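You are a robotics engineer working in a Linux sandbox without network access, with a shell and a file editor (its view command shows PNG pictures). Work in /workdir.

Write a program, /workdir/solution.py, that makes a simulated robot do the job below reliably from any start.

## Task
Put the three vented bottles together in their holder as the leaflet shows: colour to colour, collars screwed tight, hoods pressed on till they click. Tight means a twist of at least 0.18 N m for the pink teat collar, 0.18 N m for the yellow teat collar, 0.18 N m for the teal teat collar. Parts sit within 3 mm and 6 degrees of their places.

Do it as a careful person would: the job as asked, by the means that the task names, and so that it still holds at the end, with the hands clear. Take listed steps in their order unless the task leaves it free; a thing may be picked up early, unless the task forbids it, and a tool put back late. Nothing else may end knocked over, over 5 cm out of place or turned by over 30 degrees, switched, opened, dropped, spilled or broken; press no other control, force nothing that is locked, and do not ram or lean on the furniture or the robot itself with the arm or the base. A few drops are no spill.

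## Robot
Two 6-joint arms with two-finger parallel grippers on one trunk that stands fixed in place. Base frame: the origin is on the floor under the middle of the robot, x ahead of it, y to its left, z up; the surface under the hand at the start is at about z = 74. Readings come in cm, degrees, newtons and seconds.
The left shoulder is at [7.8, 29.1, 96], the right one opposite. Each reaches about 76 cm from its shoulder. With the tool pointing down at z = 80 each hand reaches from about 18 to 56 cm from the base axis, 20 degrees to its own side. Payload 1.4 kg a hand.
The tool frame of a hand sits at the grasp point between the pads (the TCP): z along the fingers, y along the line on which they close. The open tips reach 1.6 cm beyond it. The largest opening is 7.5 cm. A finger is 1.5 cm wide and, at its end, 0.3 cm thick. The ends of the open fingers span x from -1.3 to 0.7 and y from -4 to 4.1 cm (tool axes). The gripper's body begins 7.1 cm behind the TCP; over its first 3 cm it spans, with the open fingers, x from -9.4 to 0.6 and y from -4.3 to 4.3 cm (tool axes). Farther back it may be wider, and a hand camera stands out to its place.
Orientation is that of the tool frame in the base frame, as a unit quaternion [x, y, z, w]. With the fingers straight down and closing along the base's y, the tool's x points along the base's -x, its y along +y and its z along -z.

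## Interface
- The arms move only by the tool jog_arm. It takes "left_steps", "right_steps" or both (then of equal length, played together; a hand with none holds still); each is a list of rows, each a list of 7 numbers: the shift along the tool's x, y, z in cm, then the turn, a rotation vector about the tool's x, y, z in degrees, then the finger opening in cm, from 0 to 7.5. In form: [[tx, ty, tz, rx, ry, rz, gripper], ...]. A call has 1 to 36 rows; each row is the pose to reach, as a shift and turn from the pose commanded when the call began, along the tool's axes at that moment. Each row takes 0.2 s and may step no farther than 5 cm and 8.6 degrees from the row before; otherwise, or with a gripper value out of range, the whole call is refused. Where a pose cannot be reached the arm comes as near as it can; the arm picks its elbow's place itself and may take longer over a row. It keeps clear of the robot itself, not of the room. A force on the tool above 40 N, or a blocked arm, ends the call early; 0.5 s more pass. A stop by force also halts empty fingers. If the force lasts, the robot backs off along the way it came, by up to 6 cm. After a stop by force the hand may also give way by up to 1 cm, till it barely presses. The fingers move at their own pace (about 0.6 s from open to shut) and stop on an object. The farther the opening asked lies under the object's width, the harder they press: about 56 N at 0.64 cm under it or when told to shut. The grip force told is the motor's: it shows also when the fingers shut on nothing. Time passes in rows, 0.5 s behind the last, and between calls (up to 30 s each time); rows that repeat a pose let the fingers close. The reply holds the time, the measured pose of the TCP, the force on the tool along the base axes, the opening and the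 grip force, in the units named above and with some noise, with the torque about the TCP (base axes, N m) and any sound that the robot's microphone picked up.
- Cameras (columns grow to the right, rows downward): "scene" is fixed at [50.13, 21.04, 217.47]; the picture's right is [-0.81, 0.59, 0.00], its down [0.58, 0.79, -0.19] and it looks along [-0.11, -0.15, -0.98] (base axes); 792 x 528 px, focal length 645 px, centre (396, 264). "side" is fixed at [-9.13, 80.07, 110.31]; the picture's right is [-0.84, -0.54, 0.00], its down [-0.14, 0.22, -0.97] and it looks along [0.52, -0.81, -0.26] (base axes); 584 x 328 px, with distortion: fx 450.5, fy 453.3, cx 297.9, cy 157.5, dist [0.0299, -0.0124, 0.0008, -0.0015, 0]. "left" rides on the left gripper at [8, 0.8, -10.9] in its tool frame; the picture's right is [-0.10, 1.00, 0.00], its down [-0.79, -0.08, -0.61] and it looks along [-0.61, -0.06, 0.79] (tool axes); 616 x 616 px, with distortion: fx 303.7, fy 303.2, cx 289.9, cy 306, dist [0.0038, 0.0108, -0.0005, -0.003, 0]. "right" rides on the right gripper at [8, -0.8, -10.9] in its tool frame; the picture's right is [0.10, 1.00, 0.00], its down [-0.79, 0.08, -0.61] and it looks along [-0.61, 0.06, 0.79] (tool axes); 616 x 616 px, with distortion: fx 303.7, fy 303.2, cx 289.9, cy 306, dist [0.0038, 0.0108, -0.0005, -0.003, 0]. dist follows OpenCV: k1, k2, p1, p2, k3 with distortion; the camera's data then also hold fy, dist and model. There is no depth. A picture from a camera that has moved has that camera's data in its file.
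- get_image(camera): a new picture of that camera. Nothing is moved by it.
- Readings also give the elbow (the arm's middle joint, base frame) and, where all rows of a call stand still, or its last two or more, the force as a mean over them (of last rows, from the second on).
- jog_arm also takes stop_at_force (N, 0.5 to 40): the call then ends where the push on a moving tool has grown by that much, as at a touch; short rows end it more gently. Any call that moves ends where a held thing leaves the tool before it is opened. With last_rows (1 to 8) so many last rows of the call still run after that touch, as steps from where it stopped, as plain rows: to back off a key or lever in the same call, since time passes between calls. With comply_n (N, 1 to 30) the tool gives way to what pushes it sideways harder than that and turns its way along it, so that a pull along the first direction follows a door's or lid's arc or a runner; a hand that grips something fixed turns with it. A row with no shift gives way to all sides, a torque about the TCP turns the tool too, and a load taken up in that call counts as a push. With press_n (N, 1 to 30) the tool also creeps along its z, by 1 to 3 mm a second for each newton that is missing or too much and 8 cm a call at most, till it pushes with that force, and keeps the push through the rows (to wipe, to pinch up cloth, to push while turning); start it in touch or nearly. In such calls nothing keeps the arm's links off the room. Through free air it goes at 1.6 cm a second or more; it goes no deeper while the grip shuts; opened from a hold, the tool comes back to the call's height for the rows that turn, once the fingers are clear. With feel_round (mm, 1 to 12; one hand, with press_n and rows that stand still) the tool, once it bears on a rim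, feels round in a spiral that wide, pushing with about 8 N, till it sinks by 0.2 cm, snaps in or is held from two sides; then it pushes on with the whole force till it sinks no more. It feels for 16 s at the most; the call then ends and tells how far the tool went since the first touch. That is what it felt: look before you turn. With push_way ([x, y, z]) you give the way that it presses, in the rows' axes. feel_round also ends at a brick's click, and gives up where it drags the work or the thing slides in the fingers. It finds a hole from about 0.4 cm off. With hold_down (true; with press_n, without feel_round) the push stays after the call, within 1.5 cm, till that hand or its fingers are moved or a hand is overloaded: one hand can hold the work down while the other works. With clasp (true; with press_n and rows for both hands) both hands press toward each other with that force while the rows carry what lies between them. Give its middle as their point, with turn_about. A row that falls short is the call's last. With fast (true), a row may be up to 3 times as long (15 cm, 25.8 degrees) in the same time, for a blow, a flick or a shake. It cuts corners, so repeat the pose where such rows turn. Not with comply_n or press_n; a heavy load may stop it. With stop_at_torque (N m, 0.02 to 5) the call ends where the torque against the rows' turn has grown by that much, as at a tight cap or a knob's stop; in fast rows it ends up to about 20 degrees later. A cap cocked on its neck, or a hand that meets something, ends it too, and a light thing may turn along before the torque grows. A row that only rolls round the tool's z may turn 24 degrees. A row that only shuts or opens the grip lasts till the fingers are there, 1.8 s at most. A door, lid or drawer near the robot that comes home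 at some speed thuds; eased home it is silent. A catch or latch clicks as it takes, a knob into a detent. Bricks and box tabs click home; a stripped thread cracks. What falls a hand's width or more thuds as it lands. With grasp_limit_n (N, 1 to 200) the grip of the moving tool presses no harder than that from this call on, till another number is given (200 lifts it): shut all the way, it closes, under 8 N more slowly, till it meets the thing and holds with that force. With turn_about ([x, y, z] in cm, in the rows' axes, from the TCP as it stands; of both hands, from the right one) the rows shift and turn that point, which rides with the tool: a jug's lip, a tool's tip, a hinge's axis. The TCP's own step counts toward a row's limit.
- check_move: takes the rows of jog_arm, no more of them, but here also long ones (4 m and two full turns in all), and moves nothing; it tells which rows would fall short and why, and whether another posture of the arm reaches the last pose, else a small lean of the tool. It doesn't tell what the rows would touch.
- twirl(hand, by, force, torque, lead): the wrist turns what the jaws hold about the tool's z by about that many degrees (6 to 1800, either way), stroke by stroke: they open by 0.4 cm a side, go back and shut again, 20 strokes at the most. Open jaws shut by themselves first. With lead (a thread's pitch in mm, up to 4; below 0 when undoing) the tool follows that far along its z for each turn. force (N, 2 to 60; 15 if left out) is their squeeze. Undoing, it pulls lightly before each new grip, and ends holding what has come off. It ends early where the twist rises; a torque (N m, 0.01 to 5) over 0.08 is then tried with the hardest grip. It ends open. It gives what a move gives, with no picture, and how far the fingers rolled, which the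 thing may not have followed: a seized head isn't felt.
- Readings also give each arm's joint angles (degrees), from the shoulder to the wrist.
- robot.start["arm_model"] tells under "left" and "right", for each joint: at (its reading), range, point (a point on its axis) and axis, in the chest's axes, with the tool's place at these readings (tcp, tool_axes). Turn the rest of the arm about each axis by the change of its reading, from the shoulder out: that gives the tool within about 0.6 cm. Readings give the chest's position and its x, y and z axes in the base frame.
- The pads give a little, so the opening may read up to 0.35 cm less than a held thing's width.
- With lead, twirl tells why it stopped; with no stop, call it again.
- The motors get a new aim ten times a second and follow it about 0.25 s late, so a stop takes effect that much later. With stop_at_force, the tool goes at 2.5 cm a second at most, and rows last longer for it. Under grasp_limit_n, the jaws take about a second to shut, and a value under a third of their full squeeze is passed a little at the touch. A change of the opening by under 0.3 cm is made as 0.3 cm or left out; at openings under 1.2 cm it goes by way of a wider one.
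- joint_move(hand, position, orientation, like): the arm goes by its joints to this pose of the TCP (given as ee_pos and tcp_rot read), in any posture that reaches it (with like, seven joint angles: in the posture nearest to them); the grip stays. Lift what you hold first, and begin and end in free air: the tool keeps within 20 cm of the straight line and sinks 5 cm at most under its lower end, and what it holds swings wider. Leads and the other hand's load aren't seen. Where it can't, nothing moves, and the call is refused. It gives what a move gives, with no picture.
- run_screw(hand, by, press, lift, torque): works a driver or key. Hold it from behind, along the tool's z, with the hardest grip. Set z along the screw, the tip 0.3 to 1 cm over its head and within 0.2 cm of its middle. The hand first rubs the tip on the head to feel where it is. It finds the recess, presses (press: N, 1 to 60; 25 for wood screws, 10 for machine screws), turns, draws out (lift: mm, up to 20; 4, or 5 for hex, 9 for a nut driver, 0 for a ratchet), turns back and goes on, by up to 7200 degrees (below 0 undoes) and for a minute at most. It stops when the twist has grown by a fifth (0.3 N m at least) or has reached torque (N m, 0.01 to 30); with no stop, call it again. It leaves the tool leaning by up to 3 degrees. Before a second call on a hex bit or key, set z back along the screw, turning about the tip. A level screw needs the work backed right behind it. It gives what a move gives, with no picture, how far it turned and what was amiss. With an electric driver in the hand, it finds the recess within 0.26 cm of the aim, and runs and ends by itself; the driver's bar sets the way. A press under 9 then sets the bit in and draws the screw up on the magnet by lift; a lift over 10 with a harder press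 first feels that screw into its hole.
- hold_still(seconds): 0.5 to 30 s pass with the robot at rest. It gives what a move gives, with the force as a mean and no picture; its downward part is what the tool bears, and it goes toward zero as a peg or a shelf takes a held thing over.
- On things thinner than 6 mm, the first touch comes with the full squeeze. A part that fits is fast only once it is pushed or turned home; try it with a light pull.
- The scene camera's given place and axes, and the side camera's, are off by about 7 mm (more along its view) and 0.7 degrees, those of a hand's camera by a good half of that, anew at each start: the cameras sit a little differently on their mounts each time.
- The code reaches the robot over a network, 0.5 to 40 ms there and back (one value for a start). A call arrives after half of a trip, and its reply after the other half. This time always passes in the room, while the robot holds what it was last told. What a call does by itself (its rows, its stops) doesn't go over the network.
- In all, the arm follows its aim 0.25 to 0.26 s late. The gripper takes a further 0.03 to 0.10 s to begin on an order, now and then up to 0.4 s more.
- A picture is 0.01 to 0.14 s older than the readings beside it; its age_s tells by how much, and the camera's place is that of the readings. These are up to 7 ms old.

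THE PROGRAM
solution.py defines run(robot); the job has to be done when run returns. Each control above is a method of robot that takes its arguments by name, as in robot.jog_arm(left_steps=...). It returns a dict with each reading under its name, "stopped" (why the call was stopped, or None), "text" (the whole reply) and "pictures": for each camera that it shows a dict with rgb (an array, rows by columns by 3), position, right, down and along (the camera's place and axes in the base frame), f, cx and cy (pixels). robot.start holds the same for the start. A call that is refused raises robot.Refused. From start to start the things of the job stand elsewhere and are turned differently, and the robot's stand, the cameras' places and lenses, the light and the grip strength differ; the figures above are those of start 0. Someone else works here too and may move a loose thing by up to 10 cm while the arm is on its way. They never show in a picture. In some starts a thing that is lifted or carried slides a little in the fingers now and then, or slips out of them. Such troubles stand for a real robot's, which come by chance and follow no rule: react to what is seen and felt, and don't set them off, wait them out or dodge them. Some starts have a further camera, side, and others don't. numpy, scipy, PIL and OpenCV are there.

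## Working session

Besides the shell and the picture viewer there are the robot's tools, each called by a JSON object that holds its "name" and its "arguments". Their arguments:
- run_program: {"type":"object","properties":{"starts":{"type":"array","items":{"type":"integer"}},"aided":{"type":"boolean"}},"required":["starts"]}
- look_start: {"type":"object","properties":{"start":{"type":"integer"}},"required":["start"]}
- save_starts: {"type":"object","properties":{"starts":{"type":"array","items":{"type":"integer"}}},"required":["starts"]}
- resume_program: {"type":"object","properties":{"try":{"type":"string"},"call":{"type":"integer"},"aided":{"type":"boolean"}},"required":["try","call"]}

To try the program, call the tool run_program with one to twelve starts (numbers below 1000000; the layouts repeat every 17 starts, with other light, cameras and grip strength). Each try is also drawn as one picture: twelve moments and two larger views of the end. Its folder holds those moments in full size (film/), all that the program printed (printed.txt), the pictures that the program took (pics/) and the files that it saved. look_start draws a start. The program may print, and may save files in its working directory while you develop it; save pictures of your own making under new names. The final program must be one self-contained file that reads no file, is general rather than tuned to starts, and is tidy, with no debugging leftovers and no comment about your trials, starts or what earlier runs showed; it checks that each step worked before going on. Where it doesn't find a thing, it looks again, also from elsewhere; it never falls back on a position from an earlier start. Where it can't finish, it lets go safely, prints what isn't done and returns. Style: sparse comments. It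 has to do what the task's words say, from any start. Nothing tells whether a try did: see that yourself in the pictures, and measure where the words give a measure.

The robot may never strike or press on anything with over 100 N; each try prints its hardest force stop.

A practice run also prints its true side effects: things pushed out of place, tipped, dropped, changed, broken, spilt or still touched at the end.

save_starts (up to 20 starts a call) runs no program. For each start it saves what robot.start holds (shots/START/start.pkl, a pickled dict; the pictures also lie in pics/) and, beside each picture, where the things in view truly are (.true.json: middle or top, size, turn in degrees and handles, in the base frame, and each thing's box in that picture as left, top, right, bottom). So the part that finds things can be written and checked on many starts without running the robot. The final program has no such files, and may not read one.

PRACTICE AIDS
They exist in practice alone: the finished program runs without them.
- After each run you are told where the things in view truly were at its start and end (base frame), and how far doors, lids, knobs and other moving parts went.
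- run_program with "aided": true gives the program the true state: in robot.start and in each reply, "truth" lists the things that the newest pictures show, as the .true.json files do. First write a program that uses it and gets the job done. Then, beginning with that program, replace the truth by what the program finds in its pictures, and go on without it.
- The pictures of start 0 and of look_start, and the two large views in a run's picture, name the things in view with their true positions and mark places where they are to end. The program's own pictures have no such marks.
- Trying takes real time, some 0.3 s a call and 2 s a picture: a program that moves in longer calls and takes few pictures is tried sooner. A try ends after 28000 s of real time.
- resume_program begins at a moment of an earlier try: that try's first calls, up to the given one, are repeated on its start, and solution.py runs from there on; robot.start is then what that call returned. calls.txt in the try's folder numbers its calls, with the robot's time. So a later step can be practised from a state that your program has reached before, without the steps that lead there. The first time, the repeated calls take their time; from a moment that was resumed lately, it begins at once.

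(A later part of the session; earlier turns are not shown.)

```bash
cd /workdir/dev; cat p1_geom.py p2_view.py p3_holder.py
```

```text
"""Assembles three vented baby bottles in their holder: bottles, vent tubes, collars, hoods."""
import copy
import itertools
from typing import NamedTuple

import cv2
import numpy as np
from scipy.ndimage import gaussian_filter1d
from scipy.optimize import least_squares
from scipy.spatial.transform import Rotation

TABLE = 74.0
COLOURS = ("pink", "yellow", "teal")
UP = np.array([0.0, 0.0, 1.0])
OPEN = 7.5


class Trouble(Exception):
    """A step did not work out."""


def rot(vector):
    return cv2.Rodrigues(np.radians(np.asarray(vector, float)))[0]


def rotvec(matrix):
    return Rotation.from_matrix(matrix).as_rotvec(degrees=True)


def unit(vector):
    return vector / np.linalg.norm(vector, axis=-1, keepdims=True)


def wrap(angle):
    return (angle + 180.0) % 360.0 - 180.0


def bearing(vector):
    return float(np.degrees(np.arctan2(vector[1], vector[0])))


def attitude(heading, lean):
    """Tool pointing down with level jaws, its tip leaning towards the heading."""
    return rot([0, 0, heading]) @ rot([0, -lean, 0]) @ np.diag([-1.0, 1.0, -1.0])


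def heading_of(axes):
    return bearing(axes[:, 1]) - 90.0


def upright(axis):
    """The smallest turn that takes the vertical to this axis."""
    return rot(unit(np.array([-axis[1], axis[0] + 1e-12, 0])) * tilt_of(axis))


def tilt_of(axis):
    return float(np.degrees(np.arccos(np.clip(axis[2], -1, 1))))


# ---------------------------------------------------------------- pictures

def ramp(value, low, high):
    return np.clip((value - low) / (high - low), 0, 1)


class View:
    """One picture, with its colour maps and the pose of its camera."""

    def __init__(self, picture):
        self.rgb = cv2.GaussianBlur(picture["rgb"].astype(np.float32), (0, 0), 0.6)
        self.size = np.array(self.rgb.shape[1::-1])
        self.position = np.array(picture["position"], float)
        axes = np.array([picture["right"], picture["down"], picture["along"]], float).T
        self.axes = Rotation.from_matrix(axes).as_matrix()
        self.focal = np.array([picture["f"], picture.get("fy", picture["f"])], float)
        self.centre = np.array([picture["cx"], picture["cy"]], float)
        self.dist = np.array(picture.get("dist", [0] * 5), float)
        self.hidden = np.zeros(self.rgb.shape[:2], np.float32)
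        hsv = cv2.cvtColor(cv2.GaussianBlur(self.rgb, (0, 0), 0.7) / 255, cv2.COLOR_RGB2HSV)
        hue, sat, val = hsv[..., 0], hsv[..., 1], hsv[..., 2]
        red = wrap(hue)
        lit = ramp(val, 0.06, 0.12)
        yellowness = (np.minimum(red, 50) - 30) / 10 + (sat - 0.6) / 0.2
        self.maps = {
            "pink": ramp(red, -50, -40) * ramp(red, 14, 6) * ramp(sat, 0.16, 0.28) * lit,
            "yellow": ramp(yellowness, 1.0, 1.6) * ramp(red, 30, 34) * ramp(red, 70, 60) * lit,
            "teal": ramp(hue, 110, 140) * ramp(hue, 192, 186) * ramp(sat, 0.2, 0.35) * lit,
            "blue": ramp(hue, 184, 192) * ramp(hue, 235, 225) * ramp(sat, 0.2, 0.35) * lit,
            "pale": ramp(sat, 0.45, 0.33) * ramp(val, 0.2, 0.3),
            "wood": ramp(red, 12, 18) * ramp(red, 46, 42) * ramp(sat, 0.25, 0.35),
        }

    def project(self, points, position=None, axes=None):
        local = (points - (self.position if position is None else position)) @ (self.axes if axes is None else axes)
        depth = np.maximum(local[..., 2], 0.5)
        x, y = np.clip(local[..., 0] / depth, -3, 3), np.clip(local[..., 1] / depth, -3, 3)
        r, (k1, k2, p1, p2, k3) = x * x + y * y, self.dist
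        gain = 1 + r * (k1 + r * (k2 + r * k3))
        bent = np.stack([x * gain + 2 * p1 * x * y + p2 * (r + 2 * x * x),
                         y * gain + p1 * (r + 2 * y * y) + 2 * p2 * x * y], -1)
        return bent * self.focal + self.centre

    def ground(self, pixel, height):
        """Where the ray through a pixel comes down to this height, or None."""
        ray = self.axes @ np.r_[(pixel - self.centre) / self.focal, 1]
        return self.position + ray * (height - self.position[2]) / ray[2] if unit(ray)[2] < -0.2 else None

    def sample(self, image, pixels):
        grid = pixels.reshape(-1, pixels.shape[-2], 2).astype(np.float32)
        values = cv2.remap(image, grid, None, cv2.INTER_LINEAR, borderMode=cv2.BORDER_REPLICATE)
        return values.reshape(pixels.shape[:-1] + image.shape[2:])

    def visible(self, pixels):
        inside = ((pixels > 3) & (pixels < self.size - 4)).all(-1)
        return inside & (self.sample(self.hidden, pixels) < 0.01)

    def hide(self, shapes, margin):
        """Masks the convex hulls of these sets of pixels, with a margin."""
        mask = np.zeros_like(self.hidden)
        for pixels in shapes:
            cv2.fillConvexPoly(mask, cv2.convexHull(np.round(8 * pixels).astype(np.int32)), 1, shift=3)
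        self.hidden = np.maximum(self.hidden, cv2.dilate(mask, np.ones((2 * margin + 1,) * 2)))

    def edges(self, pixels, normals, colour, reach):
        """Offset along each outward normal to where the colour ends, and the strength of that edge."""
        steps = np.arange(-reach - 2.5, reach + 2.51, 0.25)
        line = pixels[:, None] + steps[None, :, None] * normals[:, None]
        slope = np.linalg.norm(gaussian_filter1d(self.sample(self.rgb, line), 2.5, axis=1, order=1), axis=2) * 4
        score = slope[:, 10:-10]
        if colour:
            share = self.sample(self.maps[colour], line)
            score = score * np.clip(share[:, :-20] - share[:, 20:], 0, 1) ** 0.5
        steps = steps[10:-10]
        best = (score * np.exp(-0.5 * (steps / reach) ** 2)).argmax(1)
        rows = np.arange(len(best))
        for _ in range(4):
            near = np.clip(best[:, None] + [0, -1, 1], 0, len(steps) - 1)
            best = near[rows, slope[rows[:, None], near + 10].argmax(1)]
        before, peak, after = (slope[rows, best + 10 + k] for k in (-1, 0, 1))
        fine = np.clip(0.5 * (before - after) / np.minimum(before - 2 * peak + after, -1e-6), -0.5, 0.5)
        strength = np.where((best > 0) & (best < len(steps) - 1), score[rows, best], 0)
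        return steps[best] + 0.25 * fine, strength


def circle(radius, height, angles):
    return np.stack([radius * np.cos(angles), radius * np.sin(angles), np.full(len(angles), height)], -1)


def fit_outline(view, outline, place, start, spread, reaches):
    """Fits the pose parameters of a model to the edges in a picture.

    outline(x) lists (points, tangents, outward directions, colour) in the model's frame, and
    place(x, points) gives their pixels. Returns the parameters, their covariance, the share of
    the visible outline that lies on edges, and the share that is visible.
    """
    x, spread = np.array(start, float), np.array(spread, float)
    information, matched, shown = np.diag(spread ** -2), 0.0, 0.0
    for reach in reaches:
        points, targets, normals, found, seen = [], [], [], [], []
        for where, tangent, outward, colour in outline(x):
            pixels = place(x, where)
            along = place(x, where + 0.01 * tangent) - pixels
            normal = unit(along[:, ::-1] * [1, -1] + 1e-12)
            normal *= np.where(((place(x, where + 0.01 * outward) - pixels) * normal).sum(1) < 0, -1, 1)[:, None]
            colour = None if colour == "pale" and reach < 3.5 else colour
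            offset, strength = view.edges(pixels, normal, colour, reach)
            target = pixels + offset[:, None] * normal
            clear = view.visible(pixels) & view.visible(target)
            points.append(where)
            targets.append(target)
            normals.append(normal)
            seen.append(clear)
            found.append(clear & (strength > 3) & (colour is not None or reach < 5))
        points, targets, normals, found, seen = map(np.concatenate, (points, targets, normals, found, seen))
        if found.sum() < 10:
            return x, np.diag(spread ** 2), 0.0, seen.mean()
        points, targets, normals = points[found], targets[found], normals[found]

        def misfit(trial):
            return ((place(trial, points) - targets) * normals).sum(1)

        slopes = np.stack([(misfit(x + 1e-3 * step) - misfit(x)) / 1e-3 for step in np.eye(len(x))], 1)
        for _ in range(6):
            miss = misfit(x)
            weight = 1 / (1 + (miss / max(0.5, reach / 4)) ** 2) / max(1.0, reach / 3) ** 2
            information = slopes.T @ (slopes * weight[:, None]) + np.diag(spread ** -2)
            x = x - np.linalg.solve(information, slopes.T @ (weight * miss) + (x - start) / spread ** 2)
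        matched, shown = (np.abs(misfit(x)) < 1.2).sum() / seen.sum(), seen.mean()
    return x, np.linalg.inv(information), matched, shown


# ---------------------------------------------------------------- the holder

HOLDER_TOP = TABLE + 3.7
HOLE_AT = dict(zip(COLOURS, (-8.0, 0.0, 8.0)))
RING = (2.82, 3.43)


def holder_outline():
    angles = np.radians(np.arange(0, 360, 6))
    radial, tangent = circle(1, 0, angles), circle(1, 0, angles + np.pi / 2)
    outline = [(circle(radius, 0, angles) + [at, 0, 0], tangent, side * radial, colour)
               for colour, at in HOLE_AT.items() for radius, side in zip(RING, (-1, 1))]
    for half, along, across, count in ((11.5, [1, 0, 0], [0, 4.0, 0], 30), (3.5, [0, 1, 0], [12.0, 0, 0], 12)):
        run = np.linspace(-half, half, count)[:, None] * along
        for side in (-1, 1):
            out = np.tile(side * np.array(across), (count, 1))
            outline.append((run + out, np.tile(along, (count, 1)), out, None))
    return outline


HOLDER_OUTLINE = holder_outline()


def on_holder(holder, points):
    """Base coordinates of points given from the middle of the holder's top; holder is (x, y, yaw)."""
    return np.asarray(points, float) @ rot([0, 0, holder[2]]).T + [holder[0], holder[1], HOLDER_TOP]


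def fit_holder(view, guess, reaches, needed):
    """Refines the holder's pose; the quality suffers if less than the needed share of it is in sight."""
    holder, _, matched, shown = fit_outline(view, lambda x: HOLDER_OUTLINE, lambda x, p: view.project(on_holder(x, p)),
                                            guess, [3, 3, 15], reaches)
    return holder, matched * min(1, shown / needed)


def find_holder(view):
    """Looks for the three coloured rings in a row, anywhere on the table."""
    cell = 0.25
    xs, ys = np.arange(15, 75, cell), np.arange(-40, 40, cell)
    grid = np.stack([*np.meshgrid(xs, ys, indexing="ij"), np.full((len(xs), len(ys)), HOLDER_TOP)], -1)
    pixels = view.project(grid)
    radius = np.hypot(*np.mgrid[-18:19, -18:19]) * cell
    ring, beside = np.abs(radius - 3.1) < 0.35, (np.abs(radius - 4.1) < 0.3) | (np.abs(radius - 2.0) < 0.3)
    kernel = (ring / ring.sum() - beside / beside.sum()).astype(np.float32)
    rings = {c: cv2.dilate(cv2.filter2D(view.sample(view.maps[c], pixels), -1, kernel), np.ones((3, 3)))
             for c in COLOURS}
    trials = []
    for yaw in range(-180, 180, 2):
        total = 0
        for colour, at in HOLE_AT.items():
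            shift = np.round(-at / cell * rot([0, 0, yaw])[:2, 0]).astype(int)
            total = total + np.sqrt(np.maximum(np.roll(rings[colour], shift, (0, 1)), 0))
        i, j = np.unravel_index(total.argmax(), total.shape)
        trials.append((total[i, j], xs[i], ys[j], yaw))
    holder, quality = fit_holder(view, max(trials)[1:], (4, 3, 2), 0.4)
    return holder if quality > 0.45 else None


def camera_from_holder(view, holder, slack):
    """The camera's true pose from the holder's outline; slack is how far off its aim may be, in degrees."""
    angles = np.radians(np.arange(0, 360, 12))
    rings = {c: on_holder(holder, circle(3.12, 0, angles) + [at, 0, 0]) for c, at in HOLE_AT.items()}
    soft = {c: cv2.GaussianBlur(view.maps[c], (0, 0), 1.5) - cv2.GaussianBlur(view.maps[c], (0, 0), 8) for c in COLOURS}
    aims = [[a, b, 0] for a in np.arange(-slack, slack + 0.1, 0.6) for b in np.arange(-slack, slack + 0.1, 0.6)]
    scores = [sum(view.sample(soft[c], view.project(rings[c], axes=view.axes @ rot(aim))).sum() for c in COLOURS)
              for aim in aims]
    aimed = view.axes @ rot(aims[int(np.argmax(scores))])
    middle = on_holder(holder, [0, 0, 0])

    def pose(x):
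        return middle + rot(x[3:]) @ (view.position - middle) + x[:3], rot(x[3:]) @ aimed

    x, cover, matched, shown = fit_outline(view, lambda x: HOLDER_OUTLINE,
                                           lambda x, p: view.project(on_holder(holder, p), *pose(x)),
                                           np.zeros(6), [3, 3, 3, 8, 8, 8], (14, 10, 7, 4, 3, 2, 2))
    return (*pose(x), cover) if matched > 0.6 and shown > 0.55 else None
```

```bash
cd /workdir/dev; cat p4_arm.py p5_rig.py
```

```text
# ---------------------------------------------------------------- the arms

JOINTS = [0, 1, 3, 4, 5, 6]
PIVOT = np.array([40.0, 0.0, 80.0])
# Joint zeros, shift and turn of the arm's foot, sag of the three lifting joints, camera mount.
ERROR_SPREAD = np.array([2, 2.5, 2.5, 5, 3, 3] + [2.5, 2.5, 1.5, 1.5, 1.5, 2.5] + [0.6] * 3 + [0.06] * 3 + [0.15] * 3)
STIFFNESS = np.array([80, 80, 80, 10, 10, 10.0])
FINGER_BACK = np.array([[0.6, 0.32], [0, 0.42], [-0.6, 0.52], [-1.2, 0.61], [-2, 0.9], [-5, 2.11]])


def finger_outline(width):
    """Outer front edge and inner rear edge of each finger, in the tool frame."""
    outline = []
    for side in (-1, 1):
        def outer(z):
            return np.stack([0.62 - 0.016 * z, side * (width / 2 + np.interp(-z, -FINGER_BACK[:, 0], FINGER_BACK[:, 1])), z], 1)

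        def inner(z):
            return np.stack([np.interp(-z, [-0.3, 0.5, 3.5], [-1.41, -2.18, -4.71]), side * (width / 2 - 0.056 - 0.05 * z), z], 1)

        for edge, z, out in ((outer, np.linspace(0.5, -4.9, 28), side), (inner, np.linspace(0.2, -3.4, 20), -side)):
            outline.append((edge(z), edge(z - 0.05) - edge(z + 0.05), np.tile([0, out, 0], (len(z), 1)), "finger"))
    return outline


class Arm:
    """Kinematics of one arm, as its motors tell them and as they truly are."""

    def __init__(self, name, start):
        model, chest = start["arm_model"][name], np.array(start["chest position"])
        self.name = name
        self.side = 1 if name == "left" else -1
        self.zero = np.array(model["at"], float)[JOINTS]
        self.limits = np.array(model["range"], float)[JOINTS]
        self.points = np.array(model["point"], float)[JOINTS] + chest
        self.directions = unit(np.array(model["axis"], float)[JOINTS])
        self.tip = np.array(model["tcp"]) + chest
        self.tip_axes = Rotation.from_matrix(np.array(model["tool_axes"]).T).as_matrix()
        self.error = np.zeros(len(ERROR_SPREAD))
        self.width = OPEN
        self.held = self.hold = None
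        self.parked = self.adrift = False
        self.update(start)
        self.aim = self.goal = self.joints
        self.drag, self.sag, self.trim = np.zeros((3, 6))
        self.friction = np.array([0.22, 0.78, 0.58, 0.43, 0.45, 0.44])
        view = View(start["pictures"][name])
        position, axes = self.chain(self.joints)[:2]
        self.mount = axes.T @ (view.position - position), axes.T @ view.axes
        self.given_mount = self.mount

    def update(self, reply):
        self.read = (np.array(reply[self.name + "_ee_pos"], float),
                     Rotation.from_quat(reply[self.name + "_tcp_rot"]).as_matrix())
        angles = np.array(reply[self.name + "_joint angles"], float)[JOINTS]
        position, _, points, directions = self.chain(angles)
        slopes = np.radians(np.cross(directions, position - points).T)
        self.joints = angles + slopes.T @ np.linalg.solve(slopes @ slopes.T + 0.04 * np.eye(3), self.read[0] - position)
        self.opening = float(reply[self.name + "_width"])
        self.squeeze = float(reply[self.name + "_grasp_force"])
        self.force = np.array(reply[self.name + "_ft_force"], float)
        self.torque = np.array(reply[self.name + "_wrist_torque"], float)
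        if self.held:
            position, axes = self.tool()
            self.held.foot, self.held.axis = position + axes @ self.hold[0], axes @ self.hold[1]

    def learn(self, steps):
        """Adapts the friction and sag of the joints to where a free move, ending in these steps, came to rest."""
        lag = np.clip(self.goal - self.joints, -1, 1) * (steps * self.drag > 1.5) * (np.abs(self.drag) > 0.99)
        self.friction = np.clip(self.friction + 0.12 * lag * self.drag, 0.1, 2.5)
        self.sag = self.sag + 0.08 * lag

    def take(self, part, foot, axis):
        """Notes that this part, now at this pose, rides with the tool."""
        position, axes = self.tool()
        self.held, self.hold = part, (axes.T @ (foot - position), axes.T @ axis)
        part.foot, part.axis = foot, axis

    def carrying(self, foot, heading):
        """The tool pose that stands the held part upright on this point."""
        axes = attitude(heading, 25)
        axes = upright(axes @ self.hold[1]).T @ axes
        return foot - axes @ self.hold[0], axes

    def chain(self, joints):
        axes, shift, points, directions = np.eye(3), np.zeros(3), [], []
        for point, direction, angle in zip(self.points, self.directions, joints - self.zero):
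            points.append(axes @ point + shift)
            directions.append(axes @ direction)
            axes = axes @ rot(direction * angle)
            shift = points[-1] - axes @ point
        return axes @ self.tip + shift, axes @ self.tip_axes, np.array(points), np.array(directions)

    def true_chain(self, joints, error=None):
        error = self.error if error is None else error
        upper, fore, hand = np.radians(np.cumsum(joints[1:4]))
        loads = np.array([np.sin(upper) + np.sin(fore), np.sin(fore), np.sin(hand)])
        position, axes, points, directions = self.chain(joints + error[:6] + np.r_[0, error[12:15] * loads, 0, 0])
        turn = rot(error[9:12])
        shift = PIVOT - turn @ PIVOT + error[6:9]
        return turn @ position + shift, turn @ axes, points @ turn.T + shift, directions @ turn.T

    def give(self, joints, push):
        """How far the joints yield, in degrees, when the fingertips push with this force."""
        position, axes, points, directions = self.true_chain(joints)
        return np.degrees(np.cross(directions, position + axes[:, 2] - points) @ push / 100 / STIFFNESS)

    def tool(self, joints=None, error=None):
        return self.true_chain(self.joints if joints is None else joints, error)[:2]

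    def camera(self, joints=None, error=None):
        error = self.error if error is None else error
        position, axes = self.tool(joints, error)
        return position + axes @ (self.mount[0] + error[15:18]), axes @ rot(error[18:21]) @ self.mount[1]

    def finger(self, side):
        """One finger as convex sets of corners, in the tool frame."""
        tip = [[0.65, -0.1, 1.7], [-0.7, -0.1, 1.7], [0.65, 0.35, 1.7], [-1.5, -0.1, 0.3], [-2.5, -0.1, -1.2],
               [0.7, 0.65, -1.2]]
        root = [[0.7, 0.65, -1.2], [-1.5, -0.1, 0.3], [-7, -0.1, -6.3], [0.75, -0.1, -7], [0.75, 2.45, -7],
                [0.7, 2.45, -5.6]]
        return [(np.array(shape) + [0, self.opening / 2, 0]) * [1, side, 1] for shape in (tip, root)]

    def mark(self, view):
        """Gives a picture of this hand its true pose, and masks what the gripper hides."""
        body = np.array(list(itertools.product([0.8], (-6.5, 6.5), (-6.3, -11))))
        view.hide([view.project(shape, *self.mount) for shape in [body] + self.finger(-1) + self.finger(1)], 2)
        view.position, view.axes = self.camera()

    def screen(self, view):
        """Masks what this hand hides of its load in the other hand's picture."""
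        position, axes = self.tool()
        body = np.array(list(itertools.product((-9.4, 0.8), (-4.5, 4.5), (-7, -14))))
        shapes = [body] + self.finger(np.sign((view.position - position) @ axes[:, 1]))
        view.hide([view.project(shape @ axes.T + position) for shape in shapes], 3)

    def azimuth(self, position):
        return bearing(position - self.points[0])

    def distance(self, position):
        return np.linalg.norm((position - self.points[0])[:2])

    def solve(self, position, axes, guess=None, margin=3.0):
        """Joint readings at which the tool truly has this pose, or None."""
        if guess is None:
            azimuth = self.azimuth(position)
            guess = [-self.side * azimuth, 25, 90, 65 - tilt_of(-axes[:, 2]), 90,
                     self.side * wrap(heading_of(axes) - azimuth)]
        joints = np.array(guess, float)
        for _ in range(30):
            at, facing, points, directions = self.true_chain(joints)
            miss = np.r_[position - at, 20 * cv2.Rodrigues(axes @ facing.T)[0].ravel()]
            if np.abs(miss).max() < 0.003:
                free = min((joints - self.limits[:, 0]).min(), (self.limits[:, 1] - joints).min())
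                return joints if free > margin and joints[2] > 25 else None
            slopes = np.vstack([np.cross(directions, at - points).T, 20 * directions.T])
            step = np.degrees(np.linalg.solve(slopes.T @ slopes + 0.3 * np.eye(6), slopes.T @ miss))
            joints += step * min(1, 25 / np.abs(step).max())
            joints[2] = max(joints[2], 15)
        return None

    def fit_mount(self, views):
        """Finds how the camera sits on the hand from the open fingers in its pictures."""
        blend = View({"rgb": np.mean([view.rgb for view in views], 0), "position": self.given_mount[0],
                      **dict(zip(("right", "down", "along"), self.given_mount[1].T)),
                      "f": views[0].focal[0], "fy": views[0].focal[1], "dist": views[0].dist,
                      "cx": views[0].centre[0], "cy": views[0].centre[1]})
        level = np.log(cv2.GaussianBlur(2.5 * blend.rgb.max(2) - 1.5 * blend.rgb.min(2), (0, 0), 0.7) + 20)
        blend.maps["finger"] = -level
        outline = finger_outline(OPEN)
        points, outward = (np.concatenate([part[k] for part in outline]) for k in (0, 2))
        rise = cv2.Sobel(cv2.GaussianBlur(level, (0, 0), 2), -1, 1, 0)
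        shifts = np.stack(np.meshgrid(*[np.arange(-1.3, 1.31, 0.13)] * 3), -1).reshape(-1, 3)
        scores = (blend.sample(rise, blend.project(points[None] - shifts[:, None])) * outward[:, 1]).sum(1)

        def pose(x):
            return blend.position + x[:3], rot(x[3:]) @ blend.axes

        x, _, matched, _ = fit_outline(blend, lambda x: outline, lambda x, p: blend.project(p, *pose(x)),
                                       np.r_[shifts[scores.argmax()], 0, 0, 0], [0.5] * 3 + [0.25] * 3, (5, 3, 2, 2))
        if matched < 0.5:
            raise Trouble(f"the {self.name} camera does not show its fingers clearly")
        self.mount = pose(x)

    def fit_error(self, sights, middle):
        """Fits the arm's errors to camera poses measured on the holder; returns each sight's misfit."""
        play = np.diag([0.06] * 3 + [0.12] * 3) ** 2
        scales = [np.linalg.inv(np.linalg.cholesky(4 * cover + play)) for *_, cover in sights]

        def misfit(scaled):
            rows = []
            for (joints, position, axes, _), scale in zip(sights, scales):
                at, facing = self.camera(joints, scaled * ERROR_SPREAD)
                turn = axes @ facing.T
                rows.append(scale @ np.r_[position - middle - turn @ (at - middle), rotvec(turn)])
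            return np.r_[np.ravel(rows), scaled]

        result = least_squares(misfit, self.error / ERROR_SPREAD, max_nfev=8)
        self.error = result.x * ERROR_SPREAD
        return np.linalg.norm(result.fun[:-len(ERROR_SPREAD)].reshape(-1, 6), axis=1)


# ---------------------------------------------------------------- moving and looking

class Rig:
    def __init__(self, robot):
        self.robot = robot
        self.left, self.right = Arm("left", robot.start), Arm("right", robot.start)
        self.arms = (self.left, self.right)
        self.holder = None
        self.heard = ""

    def call(self, tool, **arguments):
        reply = getattr(self.robot, tool)(**arguments)
        for arm in self.arms:
            arm.update(reply)
        self.heard += " ".join(line for line in reply["text"].splitlines() if "heard" in line)
        return reply

    def rows(self, arm, aims):
        origin, facing = arm.chain(arm.aim)[:2]
        poses = [arm.chain(aim)[:2] for aim in aims]
        return [[*map(float, facing.T @ (at - origin)), *map(float, rotvec(facing.T @ axes)), float(arm.width)]
                for at, axes in poses]

    def play(self, arm, goals, pushes=0.0):
        """Moves through joint angles, leading each joint by its friction and by what it yields to a push."""
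        aims, last = [], arm.aim
        arm.parked = False
        for goal, push in zip(goals, np.broadcast_to(pushes, len(goals))):
            arm.drag, arm.goal = np.clip(arm.drag + (goal - arm.goal) / 0.25, -1, 1), goal
            aim = goal + arm.drag * arm.friction + arm.sag + arm.trim + arm.give(goal, -push * UP)
            (p0, r0), (p1, r1) = arm.chain(last)[:2], arm.chain(aim)[:2]
            count = int(max(np.linalg.norm(p1 - p0) / 4.8, np.linalg.norm(rotvec(r0.T @ r1)) / 8.3)) + 1
            aims += [last + (aim - last) * k / count for k in range(1, count + 1)]
            last = aim
        for first in range(0, len(aims), 36):
            chunk = aims[first:first + 36]
            reply = self.call("jog_arm", **{arm.name + "_steps": self.rows(arm, chunk)})
            arm.aim = chunk[-1]
            if reply["stopped"] or "out of reach" in reply["text"]:
                arm.aim = arm.goal = arm.joints
                arm.adrift = True
                raise Trouble(f"the {arm.name} hand stopped short: {reply['stopped'] or 'out of reach'}")
        if arm.held and arm.opening < arm.held.kind.width / 2:
            raise Trouble(f"the {arm.held} has slipped out")

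    def settle(self, arm, position, axes, tolerance=0.1):
        """Comes down on a pose, and again until friction lets the tool rest close to it."""
        goal, high = arm.solve(position, axes, margin=0.5), arm.solve(position + 0.3 * UP, axes, margin=0.5)
        if goal is None or high is None:
            raise Trouble(f"the {arm.name} hand cannot reach {np.round(position)}")
        back = np.where(goal - high < -0.03, -1, 1) * np.clip(5 * np.abs(goal - high), 0.8, 4)
        for _ in range(5):
            self.play(arm, [goal - back * share for share in (1, 1, 0.6, 0.25, 0, 0)])
            note('      settle', arm.tool()[0] - position, arm.trim)  #D
            if np.linalg.norm((arm.tool()[0] - position) * [1, 1, 0.4]) < tolerance:
                break
            arm.trim = arm.trim + 0.6 * np.clip(goal - arm.joints, -1, 1)

    def resync(self, arm, position, axes):
        """Goes to a nearby pose in free air by a call that needs no knowledge of the present command."""
        goal = arm.solve(position, axes, arm.joints, margin=0.5)
        at, facing = arm.chain(goal)[:2]
        self.call("joint_move", hand=arm.name, position=at.tolist(), like=np.insert(goal, 2, 0).tolist(),
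                  orientation=Rotation.from_matrix(facing).as_quat().tolist())
        arm.aim = arm.goal = goal
        arm.drag, arm.adrift = np.zeros(6), False

    def route(self, arm, start, position, axes, step=3.5, turn=6.5):
        """Joint angles along a way that swings round the shoulder from these joint angles to a pose."""
        goal = arm.solve(position, axes, margin=0.5)
        if goal is None:
            raise Trouble(f"the {arm.name} hand cannot reach {np.round(position)}")
        ends, tilts = [], []
        for at, facing in (arm.tool(start), (position, axes)):
            azimuth = arm.azimuth(at)
            heading = azimuth + wrap(heading_of(facing) - azimuth)
            ends.append(np.array([azimuth, arm.distance(at), at[2], heading]))
            tilts.append(rot([0, 0, -heading]) @ facing)
        change, tilt = ends[1] - ends[0], rotvec(tilts[1] @ tilts[0].T)
        length = np.linalg.norm([np.radians(change[0]) * max(ends[0][1], ends[1][1]), *change[1:3]])
        count = int(1.25 * max(length / step, np.hypot(change[3], np.linalg.norm(tilt)) / turn)) + 1
        path, joints = [], start
        for k in range(1, count):
            share = k / count - 0.25 * np.sin(2 * np.pi * k / count) / (2 * np.pi)
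            azimuth, radius, height, heading = ends[0] + share * change
            at = np.r_[arm.points[0][:2] + radius * rot([0, 0, azimuth])[:2, 0], height]
            found = arm.solve(at, rot([0, 0, heading]) @ rot(share * tilt) @ tilts[0], joints, margin=0.5)
            joints = joints + (goal - joints) / (count - k + 1) if found is None else found
            path.append(joints)
        return path + [goal]

    def follow(self, arm, path):
        """A long move through free air."""
        steps = path[-1] - ([arm.goal] + path)[-min(4, len(path) + 1)]
        arm.trim = np.zeros(6)
        self.play(arm, path + path[-1:])
        arm.learn(steps)

    def move(self, arm, position, axes):
        self.follow(arm, self.route(arm, arm.goal, np.asarray(position, float), axes))

    def creep(self, arm, position, axes, step=1.0, push=0.0):
        """A short, slow move that may end in a downward push."""
        path = self.route(arm, arm.goal, position, axes, step, 3 * step)
        self.play(arm, path + path[-1:] * 2, [0] * len(path) + [push] * 2)

    def rise(self, arm, height, step=1.5):
        """Goes straight up, as far as the arm can."""
        position, axes = arm.tool(arm.goal)
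        for lift in np.arange(height, 0, -0.5):
            if arm.solve(position + lift * UP, axes, arm.goal, margin=0.5) is not None:
                return self.creep(arm, position + lift * UP, axes, step)

    def grip(self, arm, width, force=200):
        arm.width = width
        self.call("jog_arm", **{arm.name + "_steps": [[0, 0, 0, 0, 0, 0, float(width)]] * 2}, grasp_limit_n=force)

    def look(self, arm):
        view = View(self.robot.get_image(camera=arm.name)["pictures"][arm.name])
        arm.mark(view)
        return view

    def overview(self):
        return View(self.robot.get_image(camera="scene")["pictures"]["scene"])

    def viewpoint(self, arm, target, height, offset, lean, angle):
        """A tool pose at this height from which the camera sees the target at this angle beyond the tool's z."""
        heading = arm.azimuth(target) + offset
        axes = attitude(heading, lean)
        lens = axes @ arm.mount[0]
        back = (height + lens[2] - target[2]) * np.tan(np.radians(lean + angle))
        position = np.r_[target[:2] - back * rot([0, 0, heading])[:2, 0] - lens[:2], height]
        return position, axes

    def calibrate(self, arm):
        """Learns the arm's errors from views of the holder in varied postures."""
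        middle = on_holder(self.holder, [0, 0, 0])
        shots = []
        for height, offset, lean, angle in ((97, 0, 12, 22), (93, 0, 30, 10), (92, 45, 22, 15), (92, 75, 8, 18),
                                            (90, 0, 12, 20), (92, -75, 8, 18), (92, -45, 22, 15), (90, 0, 42, 12),
                                            (96, 0, 22, 22)):
            for extra in (0, 6, 12):
                position, axes = self.viewpoint(arm, middle, height, offset, lean + extra, angle)
                if arm.solve(position, axes, margin=7) is not None:
                    self.move(arm, position, axes)
                    shots.append((self.look(arm), arm.joints))
                    break
        arm.fit_mount([view for view, _ in shots])
        sights, misfits = [], []
        for view, joints in shots + shots:
            view.position, view.axes = arm.camera(joints)
            seen = camera_from_holder(view, self.holder, 3 if sights else 11)
            if seen:
                sights = [sight for sight in sights if sight[0] is not joints] + [(joints, *seen)]
                misfits = arm.fit_error(sights, middle)
        note(arm.name, 'calibration', len(shots), misfits, arm.error, arm.mount[0] - arm.given_mount[0])  #D
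        return len(misfits) >= 5 and np.median(misfits) < 4 and misfits.max() < 10
```

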